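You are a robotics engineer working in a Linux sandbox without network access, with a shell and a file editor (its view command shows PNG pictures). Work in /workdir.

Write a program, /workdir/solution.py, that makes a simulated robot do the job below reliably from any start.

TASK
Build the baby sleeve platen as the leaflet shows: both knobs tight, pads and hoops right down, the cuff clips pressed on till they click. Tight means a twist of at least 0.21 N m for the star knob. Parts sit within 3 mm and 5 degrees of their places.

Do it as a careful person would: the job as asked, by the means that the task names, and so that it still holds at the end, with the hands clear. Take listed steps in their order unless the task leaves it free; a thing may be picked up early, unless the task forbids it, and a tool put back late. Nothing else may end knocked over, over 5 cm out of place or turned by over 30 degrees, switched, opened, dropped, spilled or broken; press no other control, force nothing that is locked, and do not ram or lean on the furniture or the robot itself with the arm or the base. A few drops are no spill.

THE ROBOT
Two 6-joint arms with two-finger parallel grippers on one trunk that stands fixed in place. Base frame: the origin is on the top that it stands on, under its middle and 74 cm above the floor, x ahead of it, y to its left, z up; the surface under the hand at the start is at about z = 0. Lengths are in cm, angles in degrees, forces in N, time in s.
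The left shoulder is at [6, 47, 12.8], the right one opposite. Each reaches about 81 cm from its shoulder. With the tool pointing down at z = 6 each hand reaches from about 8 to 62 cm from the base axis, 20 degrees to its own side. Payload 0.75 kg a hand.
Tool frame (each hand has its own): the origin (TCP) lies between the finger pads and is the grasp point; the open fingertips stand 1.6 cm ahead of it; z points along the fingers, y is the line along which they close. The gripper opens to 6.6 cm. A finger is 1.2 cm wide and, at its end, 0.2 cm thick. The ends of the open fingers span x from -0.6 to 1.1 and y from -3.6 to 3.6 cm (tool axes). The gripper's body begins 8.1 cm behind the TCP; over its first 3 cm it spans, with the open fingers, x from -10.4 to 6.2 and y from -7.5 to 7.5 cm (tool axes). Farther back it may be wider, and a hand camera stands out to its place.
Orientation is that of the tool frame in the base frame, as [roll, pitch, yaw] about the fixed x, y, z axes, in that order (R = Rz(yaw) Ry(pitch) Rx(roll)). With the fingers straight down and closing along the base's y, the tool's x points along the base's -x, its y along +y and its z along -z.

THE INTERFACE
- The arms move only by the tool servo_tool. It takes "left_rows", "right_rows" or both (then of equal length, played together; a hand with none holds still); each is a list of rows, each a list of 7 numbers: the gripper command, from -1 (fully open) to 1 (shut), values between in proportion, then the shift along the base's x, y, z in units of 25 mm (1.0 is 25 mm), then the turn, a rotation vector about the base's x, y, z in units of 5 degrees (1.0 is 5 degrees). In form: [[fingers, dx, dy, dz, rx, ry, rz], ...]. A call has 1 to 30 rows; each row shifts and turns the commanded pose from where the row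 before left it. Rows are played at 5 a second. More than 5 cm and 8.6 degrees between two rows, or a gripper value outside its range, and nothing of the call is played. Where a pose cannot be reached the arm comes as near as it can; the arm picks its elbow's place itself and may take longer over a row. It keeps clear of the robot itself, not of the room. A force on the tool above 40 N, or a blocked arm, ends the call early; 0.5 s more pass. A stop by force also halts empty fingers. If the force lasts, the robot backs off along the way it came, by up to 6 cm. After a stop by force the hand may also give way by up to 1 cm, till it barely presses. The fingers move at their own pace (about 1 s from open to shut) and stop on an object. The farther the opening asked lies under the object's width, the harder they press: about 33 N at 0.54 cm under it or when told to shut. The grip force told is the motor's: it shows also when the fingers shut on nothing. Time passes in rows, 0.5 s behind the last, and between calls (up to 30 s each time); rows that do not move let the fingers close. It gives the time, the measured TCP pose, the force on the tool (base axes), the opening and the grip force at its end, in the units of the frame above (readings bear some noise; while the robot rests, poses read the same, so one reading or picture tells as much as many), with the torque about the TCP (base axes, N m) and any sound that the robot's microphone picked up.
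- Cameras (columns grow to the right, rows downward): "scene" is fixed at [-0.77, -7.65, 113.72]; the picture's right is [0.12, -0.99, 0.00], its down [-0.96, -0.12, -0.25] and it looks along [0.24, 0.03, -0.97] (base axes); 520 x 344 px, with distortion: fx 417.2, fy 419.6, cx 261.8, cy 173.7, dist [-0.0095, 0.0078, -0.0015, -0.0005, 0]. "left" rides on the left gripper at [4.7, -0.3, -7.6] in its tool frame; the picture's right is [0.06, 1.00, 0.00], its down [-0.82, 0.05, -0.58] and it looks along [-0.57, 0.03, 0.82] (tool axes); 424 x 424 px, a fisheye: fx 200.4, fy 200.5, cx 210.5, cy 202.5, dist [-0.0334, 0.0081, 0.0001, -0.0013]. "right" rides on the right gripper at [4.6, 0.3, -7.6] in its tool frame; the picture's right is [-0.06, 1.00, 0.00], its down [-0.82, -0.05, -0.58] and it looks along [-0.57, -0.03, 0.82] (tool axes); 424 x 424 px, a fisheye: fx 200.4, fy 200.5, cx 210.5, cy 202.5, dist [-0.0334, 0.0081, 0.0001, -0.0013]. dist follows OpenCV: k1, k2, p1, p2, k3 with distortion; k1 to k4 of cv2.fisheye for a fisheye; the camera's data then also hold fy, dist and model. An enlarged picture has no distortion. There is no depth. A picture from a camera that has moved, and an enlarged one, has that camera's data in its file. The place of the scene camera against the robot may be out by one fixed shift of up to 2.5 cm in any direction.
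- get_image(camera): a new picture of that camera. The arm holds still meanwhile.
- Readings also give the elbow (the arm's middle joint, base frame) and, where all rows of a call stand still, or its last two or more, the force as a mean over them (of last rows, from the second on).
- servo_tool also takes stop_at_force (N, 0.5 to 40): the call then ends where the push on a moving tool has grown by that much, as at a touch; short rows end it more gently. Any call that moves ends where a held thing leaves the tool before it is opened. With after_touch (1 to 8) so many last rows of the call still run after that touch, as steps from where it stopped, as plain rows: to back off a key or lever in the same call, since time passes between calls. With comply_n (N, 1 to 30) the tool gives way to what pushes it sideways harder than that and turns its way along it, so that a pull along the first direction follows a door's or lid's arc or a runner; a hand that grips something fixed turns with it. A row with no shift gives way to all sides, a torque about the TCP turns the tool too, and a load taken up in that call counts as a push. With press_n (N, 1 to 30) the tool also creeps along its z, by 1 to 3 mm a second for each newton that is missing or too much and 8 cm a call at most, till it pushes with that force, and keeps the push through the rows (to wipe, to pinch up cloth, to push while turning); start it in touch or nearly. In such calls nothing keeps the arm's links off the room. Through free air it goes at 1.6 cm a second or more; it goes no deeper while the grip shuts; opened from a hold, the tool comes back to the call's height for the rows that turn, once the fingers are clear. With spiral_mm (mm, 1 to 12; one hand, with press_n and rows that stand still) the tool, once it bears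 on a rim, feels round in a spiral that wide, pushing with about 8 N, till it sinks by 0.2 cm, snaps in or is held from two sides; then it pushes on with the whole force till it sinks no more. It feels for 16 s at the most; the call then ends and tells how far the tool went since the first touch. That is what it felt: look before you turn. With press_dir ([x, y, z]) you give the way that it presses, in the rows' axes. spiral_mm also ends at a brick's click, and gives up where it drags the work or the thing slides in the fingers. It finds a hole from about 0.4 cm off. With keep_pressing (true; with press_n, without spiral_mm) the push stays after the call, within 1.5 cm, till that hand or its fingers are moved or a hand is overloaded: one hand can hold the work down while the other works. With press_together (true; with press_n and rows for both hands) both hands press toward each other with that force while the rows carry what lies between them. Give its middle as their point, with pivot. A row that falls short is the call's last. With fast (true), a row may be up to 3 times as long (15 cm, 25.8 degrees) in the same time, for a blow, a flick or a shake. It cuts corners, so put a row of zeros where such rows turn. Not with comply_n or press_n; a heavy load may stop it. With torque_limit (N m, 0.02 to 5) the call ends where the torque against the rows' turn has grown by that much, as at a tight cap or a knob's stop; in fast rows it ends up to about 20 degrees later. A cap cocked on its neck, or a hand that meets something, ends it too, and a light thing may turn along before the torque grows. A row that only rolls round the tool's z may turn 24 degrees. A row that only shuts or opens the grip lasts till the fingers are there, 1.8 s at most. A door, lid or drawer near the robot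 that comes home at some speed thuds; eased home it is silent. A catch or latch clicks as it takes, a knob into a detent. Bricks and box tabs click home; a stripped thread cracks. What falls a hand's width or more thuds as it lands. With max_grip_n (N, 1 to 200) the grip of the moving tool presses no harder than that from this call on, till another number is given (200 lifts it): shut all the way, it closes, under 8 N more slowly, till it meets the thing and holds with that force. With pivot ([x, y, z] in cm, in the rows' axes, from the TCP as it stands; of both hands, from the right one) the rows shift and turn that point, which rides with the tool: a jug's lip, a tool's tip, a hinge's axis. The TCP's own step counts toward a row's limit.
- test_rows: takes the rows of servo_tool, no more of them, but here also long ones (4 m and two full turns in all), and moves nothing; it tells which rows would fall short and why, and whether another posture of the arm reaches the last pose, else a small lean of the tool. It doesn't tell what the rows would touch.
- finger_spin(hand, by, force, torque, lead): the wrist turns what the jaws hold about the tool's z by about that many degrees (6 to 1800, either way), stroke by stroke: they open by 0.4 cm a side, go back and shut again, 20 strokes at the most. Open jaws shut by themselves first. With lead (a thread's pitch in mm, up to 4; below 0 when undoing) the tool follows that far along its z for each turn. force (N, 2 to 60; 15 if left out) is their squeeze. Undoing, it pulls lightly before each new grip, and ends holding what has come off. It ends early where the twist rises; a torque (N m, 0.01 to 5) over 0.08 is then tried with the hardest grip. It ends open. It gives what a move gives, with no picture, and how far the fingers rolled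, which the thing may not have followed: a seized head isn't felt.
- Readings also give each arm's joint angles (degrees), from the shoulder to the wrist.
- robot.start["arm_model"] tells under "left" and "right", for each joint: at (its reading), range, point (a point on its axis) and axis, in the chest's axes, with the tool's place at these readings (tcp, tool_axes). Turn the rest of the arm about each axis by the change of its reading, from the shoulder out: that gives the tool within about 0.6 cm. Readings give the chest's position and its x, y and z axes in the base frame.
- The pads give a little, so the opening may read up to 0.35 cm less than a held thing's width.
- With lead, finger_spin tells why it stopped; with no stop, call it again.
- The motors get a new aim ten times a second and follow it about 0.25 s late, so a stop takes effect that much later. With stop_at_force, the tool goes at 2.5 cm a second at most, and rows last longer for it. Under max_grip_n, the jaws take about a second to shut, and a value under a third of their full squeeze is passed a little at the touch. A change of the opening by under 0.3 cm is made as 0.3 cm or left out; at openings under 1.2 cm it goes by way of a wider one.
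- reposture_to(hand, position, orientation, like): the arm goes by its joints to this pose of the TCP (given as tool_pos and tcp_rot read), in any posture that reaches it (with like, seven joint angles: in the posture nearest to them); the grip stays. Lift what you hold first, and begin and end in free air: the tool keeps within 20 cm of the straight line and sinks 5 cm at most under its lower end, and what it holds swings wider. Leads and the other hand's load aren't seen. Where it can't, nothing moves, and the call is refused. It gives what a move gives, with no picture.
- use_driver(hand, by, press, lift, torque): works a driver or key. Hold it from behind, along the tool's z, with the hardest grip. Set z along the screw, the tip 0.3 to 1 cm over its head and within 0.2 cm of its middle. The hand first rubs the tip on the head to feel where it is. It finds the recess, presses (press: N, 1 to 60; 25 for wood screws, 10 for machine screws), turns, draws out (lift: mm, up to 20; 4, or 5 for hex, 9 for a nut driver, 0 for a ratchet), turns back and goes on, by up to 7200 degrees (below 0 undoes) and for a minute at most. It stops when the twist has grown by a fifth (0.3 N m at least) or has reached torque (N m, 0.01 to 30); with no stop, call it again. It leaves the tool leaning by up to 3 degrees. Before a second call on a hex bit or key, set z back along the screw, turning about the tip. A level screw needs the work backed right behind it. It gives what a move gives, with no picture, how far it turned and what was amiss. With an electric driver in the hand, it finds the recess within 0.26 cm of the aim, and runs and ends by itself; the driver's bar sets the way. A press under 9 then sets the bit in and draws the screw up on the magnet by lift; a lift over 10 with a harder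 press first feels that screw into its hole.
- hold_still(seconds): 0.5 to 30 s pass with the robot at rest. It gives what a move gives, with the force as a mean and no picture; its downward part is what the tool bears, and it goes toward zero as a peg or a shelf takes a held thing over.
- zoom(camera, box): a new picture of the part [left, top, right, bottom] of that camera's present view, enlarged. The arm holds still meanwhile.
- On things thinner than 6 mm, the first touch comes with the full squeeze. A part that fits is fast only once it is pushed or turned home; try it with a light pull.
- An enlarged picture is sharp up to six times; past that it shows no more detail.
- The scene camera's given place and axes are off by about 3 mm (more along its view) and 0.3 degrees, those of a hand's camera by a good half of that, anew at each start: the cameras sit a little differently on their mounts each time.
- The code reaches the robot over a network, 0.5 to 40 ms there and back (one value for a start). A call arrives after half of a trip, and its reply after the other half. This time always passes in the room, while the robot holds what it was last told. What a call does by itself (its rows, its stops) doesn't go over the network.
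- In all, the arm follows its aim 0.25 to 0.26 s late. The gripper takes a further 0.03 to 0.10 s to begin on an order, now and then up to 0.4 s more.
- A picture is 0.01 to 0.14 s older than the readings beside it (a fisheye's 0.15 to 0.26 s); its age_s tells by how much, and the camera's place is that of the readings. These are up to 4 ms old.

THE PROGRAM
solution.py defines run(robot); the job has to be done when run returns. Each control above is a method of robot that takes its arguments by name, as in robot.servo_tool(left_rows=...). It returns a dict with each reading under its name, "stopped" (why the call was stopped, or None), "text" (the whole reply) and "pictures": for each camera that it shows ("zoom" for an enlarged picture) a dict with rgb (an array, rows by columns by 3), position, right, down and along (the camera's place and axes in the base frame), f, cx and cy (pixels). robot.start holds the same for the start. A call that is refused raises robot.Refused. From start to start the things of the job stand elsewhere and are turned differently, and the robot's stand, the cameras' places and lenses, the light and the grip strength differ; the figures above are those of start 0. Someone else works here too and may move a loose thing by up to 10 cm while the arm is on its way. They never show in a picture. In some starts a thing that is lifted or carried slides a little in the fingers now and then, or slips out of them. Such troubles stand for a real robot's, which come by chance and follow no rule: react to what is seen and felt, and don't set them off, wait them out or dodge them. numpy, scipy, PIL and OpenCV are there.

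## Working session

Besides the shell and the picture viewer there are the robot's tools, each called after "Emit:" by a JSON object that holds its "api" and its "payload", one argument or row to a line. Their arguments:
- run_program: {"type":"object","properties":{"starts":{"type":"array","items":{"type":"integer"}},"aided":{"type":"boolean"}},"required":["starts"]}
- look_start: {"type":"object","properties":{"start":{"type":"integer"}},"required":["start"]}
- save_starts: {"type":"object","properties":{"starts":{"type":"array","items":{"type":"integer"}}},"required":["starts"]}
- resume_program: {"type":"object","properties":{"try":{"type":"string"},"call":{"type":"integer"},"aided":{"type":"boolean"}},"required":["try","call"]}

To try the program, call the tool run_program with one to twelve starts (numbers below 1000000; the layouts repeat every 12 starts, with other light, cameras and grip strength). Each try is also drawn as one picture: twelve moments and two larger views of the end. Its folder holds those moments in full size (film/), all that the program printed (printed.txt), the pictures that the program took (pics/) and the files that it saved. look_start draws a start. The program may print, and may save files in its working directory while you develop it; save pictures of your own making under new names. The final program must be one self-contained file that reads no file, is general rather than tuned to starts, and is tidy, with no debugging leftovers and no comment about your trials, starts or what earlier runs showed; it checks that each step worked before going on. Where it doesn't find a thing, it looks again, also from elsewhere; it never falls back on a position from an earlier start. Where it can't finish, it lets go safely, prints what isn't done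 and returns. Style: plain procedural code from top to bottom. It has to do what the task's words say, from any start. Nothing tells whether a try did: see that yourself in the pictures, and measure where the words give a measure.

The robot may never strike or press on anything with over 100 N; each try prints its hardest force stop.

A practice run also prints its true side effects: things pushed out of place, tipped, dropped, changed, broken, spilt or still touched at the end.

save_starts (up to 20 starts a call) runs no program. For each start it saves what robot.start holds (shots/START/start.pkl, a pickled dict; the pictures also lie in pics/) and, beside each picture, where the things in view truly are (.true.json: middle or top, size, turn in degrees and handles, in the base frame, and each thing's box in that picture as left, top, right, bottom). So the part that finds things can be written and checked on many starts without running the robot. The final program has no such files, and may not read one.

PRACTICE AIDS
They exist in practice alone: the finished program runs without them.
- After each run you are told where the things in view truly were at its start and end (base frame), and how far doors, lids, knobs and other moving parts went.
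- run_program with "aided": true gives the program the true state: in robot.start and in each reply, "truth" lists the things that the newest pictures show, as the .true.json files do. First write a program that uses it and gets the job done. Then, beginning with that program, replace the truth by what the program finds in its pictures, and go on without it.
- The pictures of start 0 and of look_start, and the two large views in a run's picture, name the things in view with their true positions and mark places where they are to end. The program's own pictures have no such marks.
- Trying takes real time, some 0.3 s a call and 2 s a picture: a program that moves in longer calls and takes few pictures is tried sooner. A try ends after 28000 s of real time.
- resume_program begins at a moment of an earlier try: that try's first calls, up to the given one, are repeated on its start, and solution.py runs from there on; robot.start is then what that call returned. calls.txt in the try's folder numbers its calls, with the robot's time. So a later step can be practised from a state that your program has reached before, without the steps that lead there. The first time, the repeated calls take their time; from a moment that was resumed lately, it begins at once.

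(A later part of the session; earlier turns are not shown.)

View /workdir/m.png

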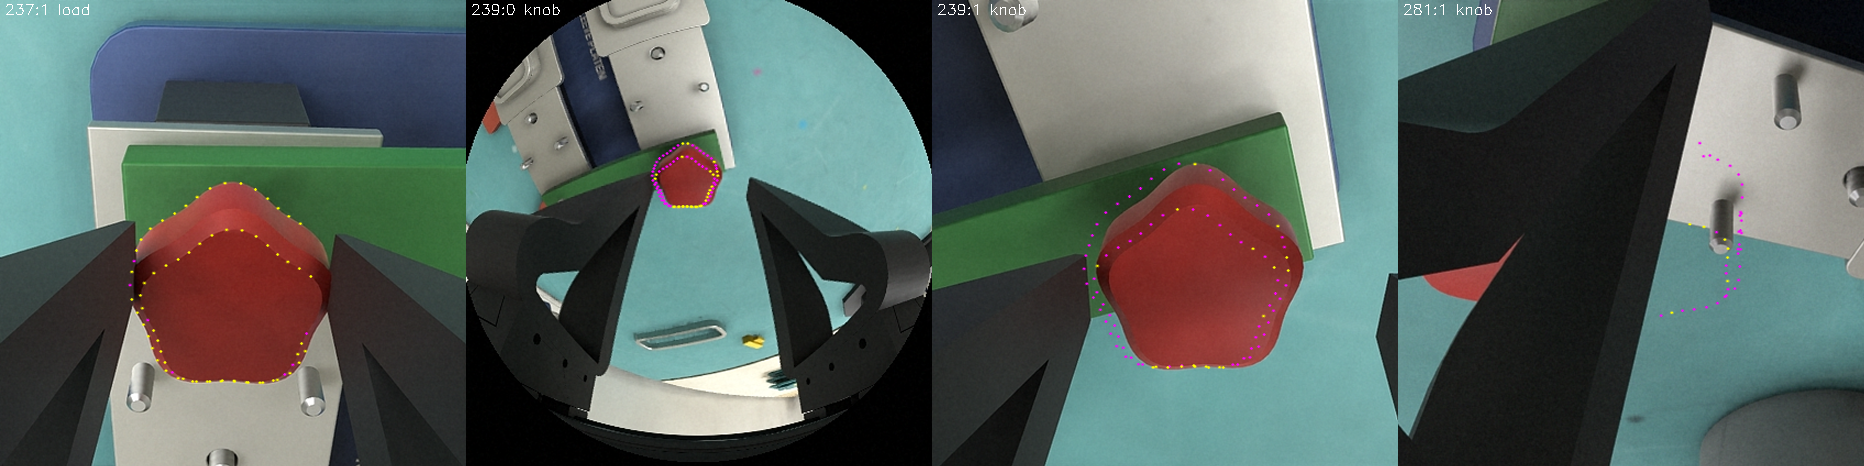

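```bash
cd /workdir && ls && wc -l src/* && cp -r src dev/src_ctx7 && cat src/00_head.py src/10_shapes.py
```

```text
__pycache__
brief.sh
build.sh
dev
ev.sh
m.png
m2.png
m_det.png
m_scene.png
mont.py
pics
pl.sh
runs
seg.sh
shots
sims.sh
solution.py
src
start0
    81 src/00_head.py
   173 src/10_shapes.py
   344 src/20_vision.py
   284 src/30_arm.py
   205 src/40_world.py
   326 src/50_look.py
   355 src/60_plan.py
   369 src/70_act.py
    97 src/80_job.py
  2234 total
"""Build the baby sleeve platen.

The scene camera finds the parts; the hand cameras then measure every part, and the
place it goes to, by fitting its known edges.  Lengths are in cm, angles in degrees.
A pose is a 4 x 4 matrix; a part's own frame has its origin in the middle of its
underside, and x along its length.
"""
import functools
import itertools

import cv2
import numpy as np
from scipy.ndimage import gaussian_filter1d
from scipy.spatial.transform import Rotation


# ---------------------------------------------------------------- poses

def unit(v):
    return v / (np.linalg.norm(v, axis=-1, keepdims=True) + 1e-12)


def turn(vector):
    """Rotation matrix of a rotation vector in degrees."""
    return cv2.Rodrigues(np.radians(np.asarray(vector, float)))[0]


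def pose(x=0.0, y=0.0, z=0.0, yaw=0.0, pitch=0.0, roll=0.0):
    T = np.eye(4)
    T[:3, :3] = turn([0, 0, yaw]) @ turn([0, pitch, 0]) @ turn([roll, 0, 0])
    T[:3, 3] = x, y, z
    return T


def inv(T):
    S = np.eye(4)
    S[:3, :3] = T[:3, :3].T
    S[:3, 3] = -S[:3, :3] @ T[:3, 3]
    return S


def apply(T, points):
    return np.asarray(points, float) @ T[:3, :3].T + T[:3, 3]


def moved(T, step):
    """T shifted by step[:3] and turned about its own origin by step[3:] (base axes)."""
    S = T.copy()
    S[:3, :3] = turn(step[3:6]) @ T[:3, :3]
    S[:3, 3] += step[:3]
    return S


def raised(T, height):
    return moved(T, np.array([0, 0, height, 0, 0, 0.0]))


def gap(T, S):
    """The step that takes T to S."""
    angle = Rotation.from_matrix(S[:3, :3] @ T[:3, :3].T).as_rotvec(degrees=True)
    return np.r_[S[:3, 3] - T[:3, 3], angle]


def heading(T):
    return np.degrees(np.arctan2(T[1, 0], T[0, 0]))


def lean(T):
    return np.degrees(np.arccos(np.clip(T[2, 2], -1, 1)))


def size(v):
    return float(np.linalg.norm(v))


def spread(*deviations, axes=np.eye(4)):
    """Covariance of a step with these deviations along and about the axes of a pose."""
    scaled = np.kron(np.eye(2), axes[:3, :3]) * deviations
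    return scaled @ scaled.T


# ---------------------------------------------------------------- shapes
# An edge point is a row: place, tangent, the normals of its two faces, and its sort.
# OUTLINE points count only where the part ends against what lies behind it, FACE
# points whenever their first face is seen.  POST and DETAIL are the same two without
# a telling colour.

OUTLINE, FACE, POST, DETAIL = range(4)
UP, DOWN = (0, 0, 1), (0, 0, -1)


def line(a, b, face, other, sort, step=0.3):
    a, b = np.array(a, float), np.array(b, float)
    n = max(1, round(size(b - a) / step))
    along = (np.arange(n)[:, None] + 0.5) / n
    return np.hstack([a + (b - a) * along, np.tile([*unit(b - a), *face, *other, sort], (n, 1))])


def loop(corners, z, sort, face=UP, step=0.3, bevel=0.0):
    """Level edges through the corners, with the material on their left; bevel leans their first face outward."""
    edges = []
    for a, b in zip(corners, np.roll(corners, -1, 0)):
        side = unit(np.array([b[1] - a[1], a[0] - b[0], 0]))
        edges.append(line((*a, z), (*b, z), unit(face + bevel * side), side, sort, step))
    return np.vstack(edges)


def oblong(x0, x1, half, radius=0.0, radius_low=None):
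    """Corners of a rounded rectangle, anticlockwise."""
    low = radius if radius_low is None else radius_low
    corners = []
    for k, (x, y, r) in enumerate([(x1, half, radius), (x0, half, low), (x0, -half, low), (x1, -half, radius)]):
        middle = np.array([x - r * (1 if k in (0, 3) else -1), y - r * np.sign(y)])
        for a in np.radians(90 * k + np.linspace(0, 90, 5 if r else 1)):
            corners.append(middle + r * np.array([np.cos(a), np.sin(a)]))
    return np.array(corners)


def ring(x, y, radius, n=14):
    a = np.arange(n) * 2 * np.pi / n
    return np.c_[x + radius * np.cos(a), y + radius * np.sin(a)]


def circle(x, y, z, radius, sort=DETAIL, face=UP, n=14):
    return loop(ring(x, y, radius / np.cos(np.pi / n), n), z, sort, face, step=9)


def uprights(corners, z0, z1, sort=OUTLINE, step=0.3):
    sides = np.roll(corners, -1, 0) - corners
    normals = unit(np.c_[sides[:, 1], -sides[:, 0], np.zeros(len(sides))])
    return np.vstack([line((*c, z0), (*c, z1), n, m, sort, step)
                      for c, n, m in zip(corners, normals, np.roll(normals, 1, 0))])


def prism(corners, z0, z1):
    return np.vstack([loop(corners, z1, OUTLINE), loop(corners, z0, OUTLINE, DOWN), uprights(corners, z0, z1)])


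def block(x0, x1, y0, y1, z0, z1):
    """A convex solid as rows (normal, offset): inside is normal . p <= offset."""
    return np.c_[np.vstack([np.eye(3), -np.eye(3)]), [x1, y1, z1, -x0, -y0, -z0]]


def placed(solids, T, margin=0.0):
    normals = solids[..., :3] @ T[:3, :3].T
    return np.concatenate([normals, (solids[..., 3] + normals @ T[:3, 3] + margin)[..., None]], -1)


def distances(points, solids):
    """For each point, about how far it is from the nearest solid; negative inside one."""
    planes = np.reshape(solids, (-1, 4)).astype(np.float32)
    flat = np.reshape(points, (-1, 3)).astype(np.float32)
    beyond = (planes[:, :3] @ flat.T - planes[:, 3:]).reshape(-1, 6, len(flat))
    return beyond.max(1).min(0, initial=99).reshape(np.shape(points)[:-1])


def lattice(box, step):
    """Points that fill a box, its corners among them."""
    axes = [np.linspace(a, b, int(np.ceil((b - a) / step)) + 1) for a, b in np.reshape(box, (3, 2))]
    return np.array(list(itertools.product(*axes)))


def shape(colour, edges, boxes, rests=(), symmetry=1, solids=None):
    """A kind of part: its edges, the boxes that fill it, and the poses in which it can lie."""
    return dict(colour=colour, edges=np.vstack(edges), boxes=np.array(boxes, float), symmetry=symmetry,
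                solids=np.array(solids or [block(*box) for box in boxes]), rests=[pose(), *rests],
                hull=np.vstack([lattice(box, 2.7) for box in boxes]))


def star(radius):
    a = np.arange(40) * np.pi / 20
    return (radius + 0.1 * np.cos(5 * a))[:, None] * np.c_[np.cos(a), np.sin(a)]


def finger_corner(side, across, outer, back, opening):
    """A point on one of a finger's four long edges, so far back from its tip (tool frame)."""
    x = 0.855 + 0.236 * back if across > 0 else -0.132 - 0.254 * back
    y = 0.176 + 0.305 * back if outer > 0 else 0.044 * back
    return np.array([x, side * (opening / 2 + y), TIP - back])


def finger_edges(side):
    """Outline edges of the end of an open finger."""
    def at(across, outer, back):
        return finger_corner(side, across, outer, back, OPEN)
    flank = {1: unit(np.array([1, 0, 0.236])), -1: unit(np.array([-1, 0, 0.254]))}
    face = {1: unit(np.array([0, side, 0.305])), -1: unit(np.array([0, -side, -0.044]))}
    return np.vstack([*[line(at(a, b, 0), at(a, b, 3), flank[a], face[b], OUTLINE, 0.2) for a in flank for b in face],
                      line(at(1, -1, 0), at(-1, -1, 0), face[-1], UP, OUTLINE, 0.13)])


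def finger_solid(side, opening):
    planes = []
    for normal, corner in (((1, 0, 0.236), (1, 1)), ((-1, 0, 0.254), (-1, 1)), ((0, side, 0.305), (1, 1)),
                           ((0, -side, -0.044), (1, -1)), (UP, (1, 1))):
        normal = unit(np.array(normal, float))
        planes.append([*normal, normal @ finger_corner(side, *corner, 0, opening)])
    return np.array(planes + [[*DOWN, 7.5]])


TIP, OPEN = 1.6, 6.6                                          # fingertips ahead of the TCP; widest opening
SHEET = (0, -0.94, 0.34)                                      # the way the leaflet faces
PLATE, RISER, BAR = 1.0, 3.0, 1.0                             # heights of parts
BED, FLOOR, RIM = 0.4, 1.2, 1.6                               # of a bed's flange, and its pocket's floor and rim
STUD_X, PIN_X, ROW_Y, STUD_TOP, PIN_TOP = 8.25, 1.95, 4.5, 6.42, 5.03
BED_HOLE, POCKET_X, PEG_X = 11.6, -4.4, 7.9                   # along a bed
ROWS = (ROW_Y, -ROW_Y)
PINS = [(x, y, top) for x, top in ((STUD_X, STUD_TOP), (PIN_X, PIN_TOP)) for y in ROWS]
BED_OUTLINE = np.vstack([[[13.1, -2.6], [13.1, 2.6], [4.31, 2.6]], oblong(-13.1, 4.3, 3.2, 0.52, 1.53), [[4.31, -2.6]]])

SHAPES = {
    'base': shape('blue', [loop(oblong(-10.75, 10.75, 7.5, 1.18), PLATE, FACE),
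                           *[circle(x, y, top, 0.19) for x, y, top in PINS],
                           *[circle(PIN_X, y, PIN_TOP - 0.16, 0.3) for y in ROWS],
                           *[uprights(ring(x, y, 0.31, 16), 2.0, top - 0.2, POST) for x, y, top in PINS]],
                  [(-10.75, 10.75, -7.5, 7.5, 0, PLATE),
                   *[(x - 0.2, x + 0.2, y - 0.2, y + 0.2, PLATE, top - 0.2) for x, y, top in PINS]]),
    'bed': shape('metal', [loop(BED_OUTLINE, BED, FACE), circle(BED_HOLE, 0, BED, 0.37), circle(5.3, 0, BED, 0.37),
                           circle(PEG_X, 1.8, RIM, 0.14), circle(PEG_X, -1.8, RIM, 0.14),
                           loop(oblong(-11.87, 3.07, 1.95, 0.91), RIM, DETAIL, step=0.5),
                           loop(oblong(-11.56, 2.77, 1.665, 0.64)[::-1], RIM, DETAIL, step=0.5)],
                 [(-13.1, 4.3, -3.2, 3.2, 0, BED), (4.3, 13.1, -2.6, 2.6, 0, BED), (-11.7, 2.9, -1.9, 1.9, BED, RIM),
                  (7.75, 8.05, 1.65, 1.95, BED, RIM), (7.75, 8.05, -1.95, -1.65, BED, RIM)]),
    'hoop': shape('metal', [loop(oblong(-8.4, 8.4, 2.9, 1.9), 1.3, FACE),
                            loop(oblong(-7.62, 7.62, 2.115, 1.06)[::-1], 1.15, FACE)],
                  [(-7, 7, 2.2, 2.9, 0, 1.3), (-7, 7, -2.9, -2.2, 0, 1.3),
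                   (7.7, 8.4, -1.7, 1.7, 0, 1.3), (-8.4, -7.7, -1.7, 1.7, 0, 1.3)], symmetry=2),
    'riser': shape('black', [prism(oblong(-9.5, 9.5, 1.4), 0, RISER), circle(8.0, 0, RISER, 0.37),
                             circle(1.7, 0, RISER, 0.37)], [(-9.5, 9.5, -1.4, 1.4, 0, RISER)]),
    'bar': shape('green', [loop(oblong(-6.2, 6.2, 1.19), BAR, FACE), *[circle(x, 0, BAR, 0.38) for x in ROWS]],
                 [(-6.2, 6.2, -1.2, 1.2, 0, BAR)], symmetry=2),
    'pad': shape('red', [loop(oblong(-7, 7, 1.49, 0.56), 0.9, FACE)], [(-7, 7, -1.5, 1.5, 0, 0.9)], symmetry=2),
    'knob': shape('red', [loop(star(1.225), 2.3, DETAIL), loop(star(1.395), 2.08, OUTLINE, bevel=0.8),
                          loop(star(1.395), 1.03, OUTLINE, DOWN), uprights(star(1.395), 1.03, 2.08, step=0.4),
                          circle(0, 0, 0, 0.75, POST, DOWN)],
                  [(-1, 1, -1, 1, 1.0, 2.25), (-0.55, 0.55, -0.55, 0.55, 0, 1.0)], symmetry=5,
                  solids=[placed(block(-1.2, 1.2, -0.5, 0.5, 1.05, 2.15), pose(yaw=yaw)) for yaw in (0, 45, 90, 135)]),
    'clip': shape('yellow', [prism(oblong(-0.8, 0.8, 2.6), 0, 1.6), prism(oblong(-0.38, 0.38, 1.23), 1.6, 2.78),
                             circle(0, 1.8, 0, 0.27, face=DOWN), circle(0, -1.8, 0, 0.27, face=DOWN)],
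                  [(-0.8, 0.8, -2.6, 2.6, 0, 1.6), (-0.38, 0.38, -1.23, 1.23, 1.5, 2.78)],
                  rests=[pose(-1.2, 0, 0.8, pitch=90)], symmetry=2),
    'leaflet': shape('metal', [line((-21, 0, 0), (21, 0, 0), SHEET, (0, -0.34, -0.94), FACE, 1.0),
                               *[line((x, 0, 0), (x, 9.65, 26.5), SHEET, (x / 21, 0, 0), FACE, 1.0) for x in (21, -21)]],
                     [(-21, 21, 0, 3, -0.2, -0.1)],
                     solids=[np.vstack([block(-21, 21, 0, 20, 0, 26.5)[[0, 1, 2, 3, 5]], [*SHEET, 0]])]),
    'fingers': shape('black', [finger_edges(1), finger_edges(-1)], [(0, 0.1, 0, 0.1, -40, -39)]),
}


def corners(kind):
    """The eight corners of each of a part's boxes."""
    return np.array([list(itertools.product(box[:2], box[2:4], box[4:])) for box in SHAPES[kind]['boxes']])
```

```bash
cd /workdir && cat src/70_act.py src/80_job.py
```

```text
# ---------------------------------------------------------------- taking and putting down

def key_points(part, T):
    return apply(T, np.vstack([middle(part['kind']), RULES[part['kind']]['keys']]))


def holding(hand):
    load = arms[hand]['load']
    return load is not None and abs(now[hand + '_grip_width'] - load['width']) < 0.6


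def check_load(hand, pics):
    kind = arms[hand]['load']['kind']
    if not holding(hand):
        raise Trouble('the %s slipped out of the fingers' % kind)
    if not measure_load(hand, pics):
        raise Trouble("can't make out the %s in the fingers" % kind)


def look_at_load(robot, hand):
    part = arms[hand]['load']
    check_load(hand, photograph(robot, hand, key_points(part, tool(hand) @ part['grip'])))


def rise(robot, hand, height):
    """Lift the tool straight up; where it can't go so, by the shoulder alone."""
    goal = raised(tool(hand), height)
    if leeway(hand, solve(hand, goal)) > -2:
        stopped = shift(robot, hand, goal)
    else:
        angle = np.degrees(height / size((goal[:3, 3] - arms[hand]['shoulder'])[:2]))
        stopped = drive(robot, hand, [joints(hand) - [0, angle, 0, 0, 0, 0]], 2.0)
    if stopped:
        raise Trouble(stopped)


def close_in(robot, hand, part, S, opening):
    """Bring the fingers down to the pose S on a part, looking on the way.  Gives the part's pose as seen."""
    kind = part['kind']
    set_fingers(robot, hand, opening)
    travel(robot, hand, solve(hand, raised(part['pose'] @ S, OVER)))
    top = apply(part['pose'], SHAPES[kind]['hull'])[:, 2].max()
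    for height in (top + 1.2 - apply(part['pose'] @ S, FINGERTIP)[2], 0, None):
        view = look(robot, hand, [apply(part['pose'], middle(kind))])
        seen = measure(hand, view, part)
        if seen is None and not in_platen(part):
            seen = find_again(view, part)
        if seen is None:
            raise Trouble('the %s is not where it was' % kind)
        if height is not None:
            steer(robot, hand, raised(seen @ S, height), FINGERTIP, 0.15 if height else 0.08)
    print('  closed in', gap(seen @ S, tool(hand)).round(2))  # dev
    if size(gap(seen @ S, tool(hand))[:3]) > 0.55:
        raise Trouble("the hand can't get to the %s" % kind)
    return seen


def rake(robot, hand, plan):
    """Draw a part along the table.  It has to be looked for afterwards."""
    part, way, touch = plan['part'], plan['rake'], plan['touch']
    behind = pose(*-RUN_UP * way['direction']) @ touch
    seen = close_in(robot, hand, part, behind, OPEN)
    part['pose'] = None
    for length in [*np.linspace(0, plan['length'], int(plan['length']) + 2), plan['length']]:
        station, drag = seen @ raked(way, length), np.multiply(now[hand + '_wrist_force'], (1, 1, 0))
        if size(drag) > 22 or drive(robot, hand, [solve(hand, station @ touch)], 0.6, force=-drag):
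            raise Trouble("the %s won't slide" % part['kind'])
        print('  raked', gap(station @ touch, tool(hand)).round(2), now[hand + '_wrist_force'])  # dev
    shift(robot, hand, station @ behind)
    rise(robot, hand, OVER)


def grasp(robot, hand, part, way, seen):
    """Shut the fingers on a part that is seen between them.  They centre it and square it up."""
    x, _, z, _, pitch, _ = gap(np.eye(4), inv(tool(hand)) @ seen @ way['pose'])
    grip = pose(x, 0, z, pitch=pitch) @ inv(way['pose'])
    part.update(grip=grip, gripped=grip, width=way['width'])
    width = set_fingers(robot, hand, 0)
    print('  width', width, now[hand + '_finger_force'])  # dev
    if abs(width - way['width']) > 0.5:
        raise Trouble('the fingers missed the %s' % part['kind'])


def pick(robot, hand, part, way):
    """Take a loose part by this hold, and lift it."""
    grasp(robot, hand, part, way, close_in(robot, hand, part, way['pose'], way['gape']))
    arms[hand]['load'] = part
    rise(robot, hand, OVER)
    look_at_load(robot, hand)


def let_go(robot, hand):
    """Open the fingers a little, and lift them clear."""
    set_fingers(robot, hand, now[hand + '_grip_width'] + 1.0)
    arms[hand]['load'] = None
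    rise(robot, hand, 5)
    set_fingers(robot, hand, OPEN)


def lower(robot, hand, goal, limit=7.0, step=0.9, wobble=0.0):
    """Take the tool down to the goal in short steps, or till it bears on something."""
    for _ in range(int(gap(goal, tool(hand))[2] / step) + 4):
        left = gap(goal, tool(hand))[2]
        if left < 0.08:
            break
        stopped = shift(robot, hand, raised(goal, max(left - step, -0.05)), 0.05 if wobble else 0.5, touch=3.5, wobble=wobble, rest=0)
        print('    lower', gap(goal, tool(hand)).round(2), now[hand + '_wrist_force'], stopped)  # dev
        if stopped or push(hand) > limit:
            break


def press(robot, hand, force):
    """Push straight down with the fingertips from where they bear, and ease off again.  Tells whether something clicked."""
    clicked = False
    for share in (0.35, 0.55, 0.7, 0.85, 1, 1):
        if share > 0.6 or force > 15:
            drive(robot, hand, [joints(hand)], 0.2, force=(0, 0, -share * force), rest=2)
            print('    press', tool(hand)[:3, 3].round(2), end='')  # dev
            show(hand)  # dev
            if clicked:
                break
            clicked = 'snap' in now['text'] or 'click' in now['text']
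    drive(robot, hand, [joints(hand)], 0.2, force=(0, 0, -0.5), rest=2)
    return clicked or 'snap' in now['text']


def put_down(robot, hand, place):
    """Set what the hand holds down on the table."""
    part = arms[hand]['load']
    travel(robot, hand, solve(hand, raised(place @ inv(part['grip']), OVER)))
    view = look(robot, hand, key_points(part, tool(hand) @ part['grip']))
    check_load(hand, view['pics'])
    goal = view['left_over'] @ place @ inv(part['grip'])
    steer(robot, hand, raised(goal, 1.0), within=0.3)
    lower(robot, hand, raised(goal, -0.6), 8, 0.4)
    part['pose'] = laid(part['kind'], place)
    let_go(robot, hand)


# ---------------------------------------------------------------- building in

FINE = (0.3, 0.15, 0.08, 0.05)
GRAZE = 0.2             # edges that pass so near to something are taken to be hidden
PRESSES = dict(hoop=12, clip=30)        # N; the other parts get 6
TWIST = 0.38            # N m as read, with the wrist's own friction in it
NUDGES = ((0, 0), (0, 0), (0.18, 0), (-0.18, 0), (0, 0.18), (0, -0.18))      # where to try when a part won't go on


def guides(kind, T):
    return apply(raised(T, RULES[kind]['entry']), RULES[kind]['keys'])


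def best_view(hand, kind, seat, near, tried):
    """The tool pose beside near, and away from the tried ones, from which the camera tells most about the seat's guides."""
    support = support_of(kind, seat)
    shape, T, solids = SHAPES[support['kind']], seat_pose(kind, seat), placed(solids_of(resting(support)), pose(), GRAZE)
    poses = np.array([pose(*turn([0, 0, heading(T)]) @ step) @ near for step in lattice((-6, 6, -6, 6, 0, 3), 3)])
    q = solve(hand, poses)
    poses = poses[(leeway(hand, q) > 1) & (clearance(hand, q, obstacles(hand), tool_balls(hand)) > 1.5)]
    costs = []
    for P in poses:
        pic = dict(arms[hand]['lens'])
        stamp(hand, [pic], P)
        blockers = np.concatenate([pic['robot'], solids, load_solids(hand, P), placed(shape['solids'], support['pose'], -0.03)])
        _, points, uv, normal = seen_edges(pic, shape, support['pose'], blockers)
        variance = 0
        for guide in guides(kind, T):
            rows = edge_rows(pic, points, uv, normal, guide)[1]
            variance += np.trace(np.linalg.inv(np.linalg.inv(spread(0.3, 0.3, 0.2, 0.5, 0.5, 1.5)) + rows.T @ rows / 3)[:2, :2])
        repeats = sum(size(gap(P, before)[:3]) < 2 for before in tried)
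        costs.append(variance / len(RULES[kind]['keys']) + (0.007 * size(gap(near, P)[:3])) ** 2 + 0.01 * repeats)
    print('  view', len(poses) and (gap(near, poses[np.argmin(costs)])[:2].round(1), np.sqrt(min(costs)).round(2)))  # dev
    return poses[np.argmin(costs)] if costs else near


def fit_seat(hand, pics, some, known, expected, doubt, reaches):
    """A seat's pose as these parts of the platen show it in the pictures, and its covariance; as expected if they don't."""
    blockers = np.concatenate([placed(solids_of(resting(*some)), expected @ inv(known), GRAZE), load_solids(hand, tool(hand))])
    bodies = bodies_of(some, known) if len(some) > 1 else [(group_of(some, known), np.zeros((6, 6)))]
    seen, found, share, count, _ = fit_bodies(pics, bodies, expected, doubt, blockers, reaches)
    record('support', hand, pics, [(group_of(some, known), seen)], blockers)  # dev
    print('  support', len(some), gap(expected, seen).round(2), round(share, 2), count, np.sqrt(np.diag(found)).round(2))  # dev
    return (seen, found) if share > 0.5 and count > 25 else (expected, doubt)


def seat_in_view(hand, view, kind, seat, *but):
    """A seat's pose in a view that shows the platen, and its covariance: by the whole platen, then by the seat's guides."""
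    known = seat_pose(kind, seat)
    seen, doubt = fit_seat(hand, view['pics'], list(filter(in_platen, resting(*but))), known, view['platen'] @ known,
                           spread(0.2, 0.2, 0.15, 0.5, 0.5, 0.8), FINE[:3])
    play = spread(0.06, 0.15 if RULES[kind]['on'] == 'bed' else 0.06, 0.04, 0.2, 0.2, 0.5, axes=seen)
    return fit_seat(hand, view['pics'], [support_of(kind, seat)], known, seen, doubt + play, FINE if RULES[kind]['on'] == 'bed' else FINE[1:])


def sight_seat(robot, hand, kind, seat, tried):
    """Look at a seat from where it shows best.  Gives its pose as seen, and the covariance."""
    part = arms[hand]['load']
    for _ in range(3):
        known = seat_pose(kind, seat)
        tried.append(best_view(hand, kind, seat, raised(known, RULES[kind]['entry'] + 3.5) @ inv(part['grip']), tried))
        travel(robot, hand, solve(hand, tried[-1]))
        view = look(robot, hand, [*guides(kind, known), *key_points(part, tool(hand) @ part['grip'])])
        check_load(hand, view['pics'])
        if view['platen'] is not None:
            return seat_in_view(hand, view, kind, seat)
    raise Trouble("can't make out the seat of the %s" % kind)


def sight_again(robot, hand, seat, seen, doubt):
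    """Look at the held part and its seat once more, after a short move.  Gives the seat's pose and covariance."""
    part = arms[hand]['load']
    kind = part['kind']
    pics = photograph(robot, hand, [*guides(kind, seen), *key_points(part, tool(hand) @ part['grip'])])
    check_load(hand, pics)
    doubt = doubt + spread(0.04, 0.04, 0.04, 0.1, 0.1, 0.1)
    return fit_seat(hand, pics, [support_of(kind, seat)], seat_pose(kind, seat), seen, doubt, FINE[1:])


def misfit(kind, state):
    """How far a part's keys lie beside their guides at most, and how high the highest is, given its pose on the seat."""
    keys = RULES[kind]['keys']
    off = apply(state, keys) - keys
    print('  state', off.round(2).tolist(), gap(np.eye(4), state)[3:].round(1))  # dev
    return np.linalg.norm(off[:, :2], axis=1).max(), off[:, 2].max()


def slide_on(robot, hand, seat):
    """Lower the held part onto its guides."""
    part = arms[hand]['load']
    kind = part['kind']
    rule, tried = RULES[kind], []
    for nudge in NUDGES:
        seen, doubt = sight_seat(robot, hand, kind, seat, tried)
        steer(robot, hand, raised(seen, rule['entry'] + 1.3) @ inv(part['grip']), within=0.3)
        seen, doubt = sight_again(robot, hand, seat, seen, 2 * doubt)
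        aim, lead = seen @ pose(*nudge), apply(part['grip'], rule['lead'])
        steer(robot, hand, raised(aim, rule['entry'] + 0.3) @ inv(part['grip']), lead, 0.1)
        drive(robot, hand, [trimmed(hand, raised(aim, rule['entry'] - 0.22) @ inv(part['grip']), lead)], 0.005, touch=3.5, wobble=0.22)
        print('    entered', (apply(tool(hand), lead) - apply(raised(aim, rule['entry']), rule['lead'])).round(2), now[hand + '_wrist_force'])  # dev
        unsettle(0.1)
        for height in rule['stages']:
            lower(robot, hand, raised(aim, height) @ inv(part['grip']), wobble=0.16)
            seen, doubt = sight_again(robot, hand, seat, seen, doubt)
            beside, above = misfit(kind, inv(seen) @ tool(hand) @ part['grip'])
            if beside > 0.45 or above > height + rule['slack']:
                break
        else:
            return
        rise(robot, hand, rule['entry'] + 2 - min(above, rule['entry']))
    raise Trouble("the %s won't go onto its seat" % kind)


def both_sides(hand, T):
    """Joints for two looks at a thing at T, from either side of where the hand is."""
    for side in (1, -1):
        steps = side * np.array([(0, 5, 0), (3, 4, 0), (-3, 4, 0), (0, 3, 0), (4, 0, 0), (0, 0, 0)])
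        q = solve(hand, np.array([pose(*T[:3, :3] @ step) @ tool(hand) for step in steps]))
        good = (leeway(hand, q) > 1) & (clearance(hand, q, obstacles(hand), tool_balls(hand)) > 1.5)
        yield q[np.r_[good[:-1], True].argmax()]


def inspect(robot, hand, part):
    """Look at a built-in part from two sides.  Tells whether it is right down; if it is off its guides, it counts as loose."""
    kind, seat, pics = part['kind'], part['seat'], []
    for q in list(both_sides(hand, part['pose'])):
        travel(robot, hand, q)
        view = look(robot, hand, key_points(part, part['pose']))
        if view['platen'] is not None:
            onto_seat = inv(seat_in_view(hand, view, kind, seat, part)[0])
            pics += [carried_over(pic, onto_seat) for pic in view['pics']]
    known = seat_pose(kind, seat)
    state, share = fit_part(pics, kind, inv(known) @ part['pose'], spread(0.3, 0.3, 0.4, 3, 3, 10), solids_of(resting(part), inv(known)))
    record('inspect', hand, pics, [([(kind, pose())], state)], solids_of(resting(part), inv(known)))  # dev
    if share < 0.5:
        return False
    beside, above = misfit(kind, state)
    if not part['fast'] and (beside > 0.4 or above > 0.6 * RULES[kind]['entry'] + 0.6 * (kind in ('knob', 'clip'))):
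        part.update(seat=None, pose=known @ state)
    elif kind == 'knob':
        part['seat'] = seat @ pose(yaw=heading(state))
    return beside < 0.25 and above < 0.18


def free_roll(hand):
    """The least and the greatest roll of the wrist that the tool can go to from where it is."""
    q = np.tile(joints(hand), (57, 1))
    q[:, 5] = np.linspace(-168, 168, len(q))
    solids = np.concatenate([solids_of([p for p in resting() if p['seat'] is None and p['kind'] != 'base']), trunk_solids()])
    blocked = q[clearance(hand, q, solids, gripper_balls(4.0)) < 1, 5] - joints(hand)[5]
    return (max(joints(hand)[5] + blocked[blocked < 0].max(initial=-999) + 6, -168),
            min(joints(hand)[5] + blocked[blocked > 0].min(initial=999) - 6, 168))


def twist(hand):
    """The torque against tightening, N m."""
    return now[hand + '_ft_torque'][2]


def tighten(robot, hand):
    """Turn a knob that has begun to bind on in small steps.  Tells whether it got tight."""
    twists = [0]
    while len(twists) < 25 and joints(hand)[5] < 171:
        roll(robot, hand, 0.9, 1, rest=2)
        twists.append(now[hand + '_ft_torque'][2])
        if np.mean(twists[-2:]) > TWIST:
            break
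    print('  twists', twists)  # dev
    return np.mean(sorted(twists)[-3:]) > TWIST - 0.06


def screw_down(robot, hand, part):
    """Turn a knob that is gripped on its stud down, stroke by stroke, till it is tight."""
    way = HOLDS['knob'][0]
    for _ in range(30):
        least, greatest = free_roll(hand)
        stopped = roll(robot, hand, max(greatest - joints(hand)[5], 0), 5, torque_limit=0.25)
        print('  stroke', joints(hand)[5].round(), tool(hand)[:3, 3].round(2), now[hand + '_wrist_force'], now[hand + '_ft_torque'], bool(stopped))  # dev
        unsettle(0.15)
        if stopped and tighten(robot, hand):
            return
        knob = tool(hand) @ part['grip']
        set_fingers(robot, hand, 4.2)
        roll(robot, hand, -72 * ((joints(hand)[5] - least - 20) // 72), 15)
        knob = min(alike('knob', knob), key=lambda S: size(gap(S @ way['pose'], tool(hand))[3:]))
        pics = photograph(robot, hand, [apply(knob, middle('knob'))])
        seen, _, share, count = fit_pose(pics, [('knob', pose())], knob, spread(0.2, 0.2, 0.1, 1, 1, 10), NO_SOLIDS, FINE)
        record('knob', hand, pics, [([('knob', pose())], seen)])  # dev
        print('  knob', gap(knob, seen).round(2), round(share, 2), count, seen[:3, 3].round(2))  # dev
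        if share < 0.5:
            raise Trouble("can't make out the knob on its stud")
        steer(robot, hand, pose(*seen[:3, 3], heading(seen)) @ way['pose'], within=0.1)
        grasp(robot, hand, part, way, seen)
    raise Trouble("the knob won't get tight")


def drive_home(robot, hand, part):
    """Screw or press home a built-in part that the fingers hold or bear on; then let go, and look at it."""
    kind = part['kind']
    part['tries'] += 1
    unsettle(0.15)
    if kind == 'knob':
        screw_down(robot, hand, part)
        part['fast'] = True
    else:
        part['fast'] |= press(robot, hand, PRESSES.get(kind, 6)) and kind == 'clip'
    let_go(robot, hand)
    part['home'] = inspect(robot, hand, part) and (part['fast'] or kind != 'clip')
    truths(robot, hand, part['kind'])  # dev


def build_in(robot, hand, seat):
    """Put the held part on its seat, and drive it home."""
    part = arms[hand]['load']
    slide_on(robot, hand, seat)
    part.update(seat=seat, pose=seat_pose(part['kind'], seat), sway=0.0, home=False, tries=0)
    checkpoint(part['kind'] + ' on', hand=hand)  # dev
    drive_home(robot, hand, part)


def fasten(robot, hand, part, way):
    """Go to a built-in part that isn't home yet, and drive it home."""
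    if way['width']:
        grasp(robot, hand, part, way, close_in(robot, hand, part, way['pose'], way['gape']))
    else:
        seen = close_in(robot, hand, part, pose(z=0.4) @ way['pose'], way['gape'])
        lower(robot, hand, raised(seen @ way['pose'], -0.2), step=0.3)
    drive_home(robot, hand, part)


# ---------------------------------------------------------------- the job

KIT = dict(base=1, leaflet=1, bed=2, hoop=2, riser=2, bar=1, pad=2, knob=2, clip=2)
PATIENCE = 30           # so many steps may go wrong before the job is given up


def set_up(robot):
    now.update(robot.start)
    parts[:] = [dict(kind=kind, pose=None, seat=None, sway=0.0, fast=False, home=False, tries=0)
                for kind, count in KIT.items() for _ in range(count)]
    scene.update(eye=np.array(now['pictures']['scene']['position']), lift=None, sides=[-53.0, 53.0])
    gains.clear()
    setbacks.clear()
    forget_errors()
    for hand in HANDS:
        set_up_arm(hand)
    find_sides(balanced(now['pictures']['scene'], white_gains(now['pictures']['scene']['rgb'])))


def carry_out(robot, plan):
    hand, part = plan['hand'], plan['part']
    print('PLAN', part['kind'], hand, plan['hold'], plan.get('final'), plan.get('target', pose())[:3, 3].round(1), round(plan['cost'], 1), 't', now['t'])  # dev
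    make_ready(robot, hand)
    arms[hand]['busy'] = True
    if 'rake' in plan:
        rake(robot, hand, plan)
    elif 'way' in plan:
        fasten(robot, hand, part, plan['way'])
    else:
        pick(robot, hand, part, HOLDS[part['kind']][plan['hold']])
        checkpoint(part['kind'] + ' held', hand=hand, target=plan['target'])  # dev
        if plan['final']:
            build_in(robot, hand, plan['target'])
        else:
            put_down(robot, hand, plan['target'])
    arms[hand]['busy'] = False


def draw_back(robot):
    """Lift a hand whose step went wrong off the work.  It keeps a loose part that it still holds."""
    for hand in HANDS:
        part = arms[hand]['load']
        if part is not None and not holding(hand):
            part.update(pose=None, seat=None)
        if arms[hand]['busy'] and (part is None or part['pose'] is None or in_platen(part)):
            let_go(robot, hand)
        elif arms[hand]['busy']:
            rise(robot, hand, max(OVER - apply(tool(hand) @ part['grip'], SHAPES[part['kind']]['hull'])[:, 2].min(), 2))
        arms[hand]['busy'] = False


def empty_hands(robot):
    """Put down what the hands hold, where it is easiest."""
    for hand in HANDS:
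        part = arms[hand]['load']
        if part is not None:
            arms[hand]['busy'] = True
            look_at_load(robot, hand)
            places = free_places(part, the('base')['pose'])
            costs = pose_costs(hand, places @ inv(part['grip']), round(part['width'] + 1, 1), fixed_solids(part))
            put_down(robot, hand, places[costs.argmin()])
            arms[hand]['busy'] = False


def next_kind():
    return next((kind for kind in ORDER if free_seats(kind) or not all(map(finished, built(kind)))), None)


def work(robot):
    troubles, lacking = 0, 0
    while next_kind() and troubles < PATIENCE:
        plan, kind = None, next_kind()
        try:
            checkpoint(kind)  # dev
            draw_back(robot)
            if len(missing()) > lacking or (free_seats(kind) and not loose(kind)) or the('base')['pose'] is None:
                search(robot)
            lacking = len(missing())
            if the('base')['pose'] is None:
                raise Trouble("can't find the base")
            empty_hands(robot)
            for hand in HANDS:
                if not arms[hand]['calibrated']:
                    make_ready(robot, hand)
            plan = plan_move(kind)
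            if plan['cost'] == np.inf:
                raise Trouble("can't find a way to go on with the %s" % kind)
            carry_out(robot, plan)
        except (Trouble, robot.Refused) as trouble:
            print('Trying again:', trouble)
            truths(robot, '', plan['part']['kind'] if plan and 'part' in plan else '')  # dev
            troubles += 1 if plan is None or plan['cost'] < np.inf else 5
            if plan and plan['cost'] < np.inf:
                key = plan['part']['kind'], plan['hand'], plan['hold']
                setbacks[key] = 2 * setbacks.get(key, 0) + 1
```

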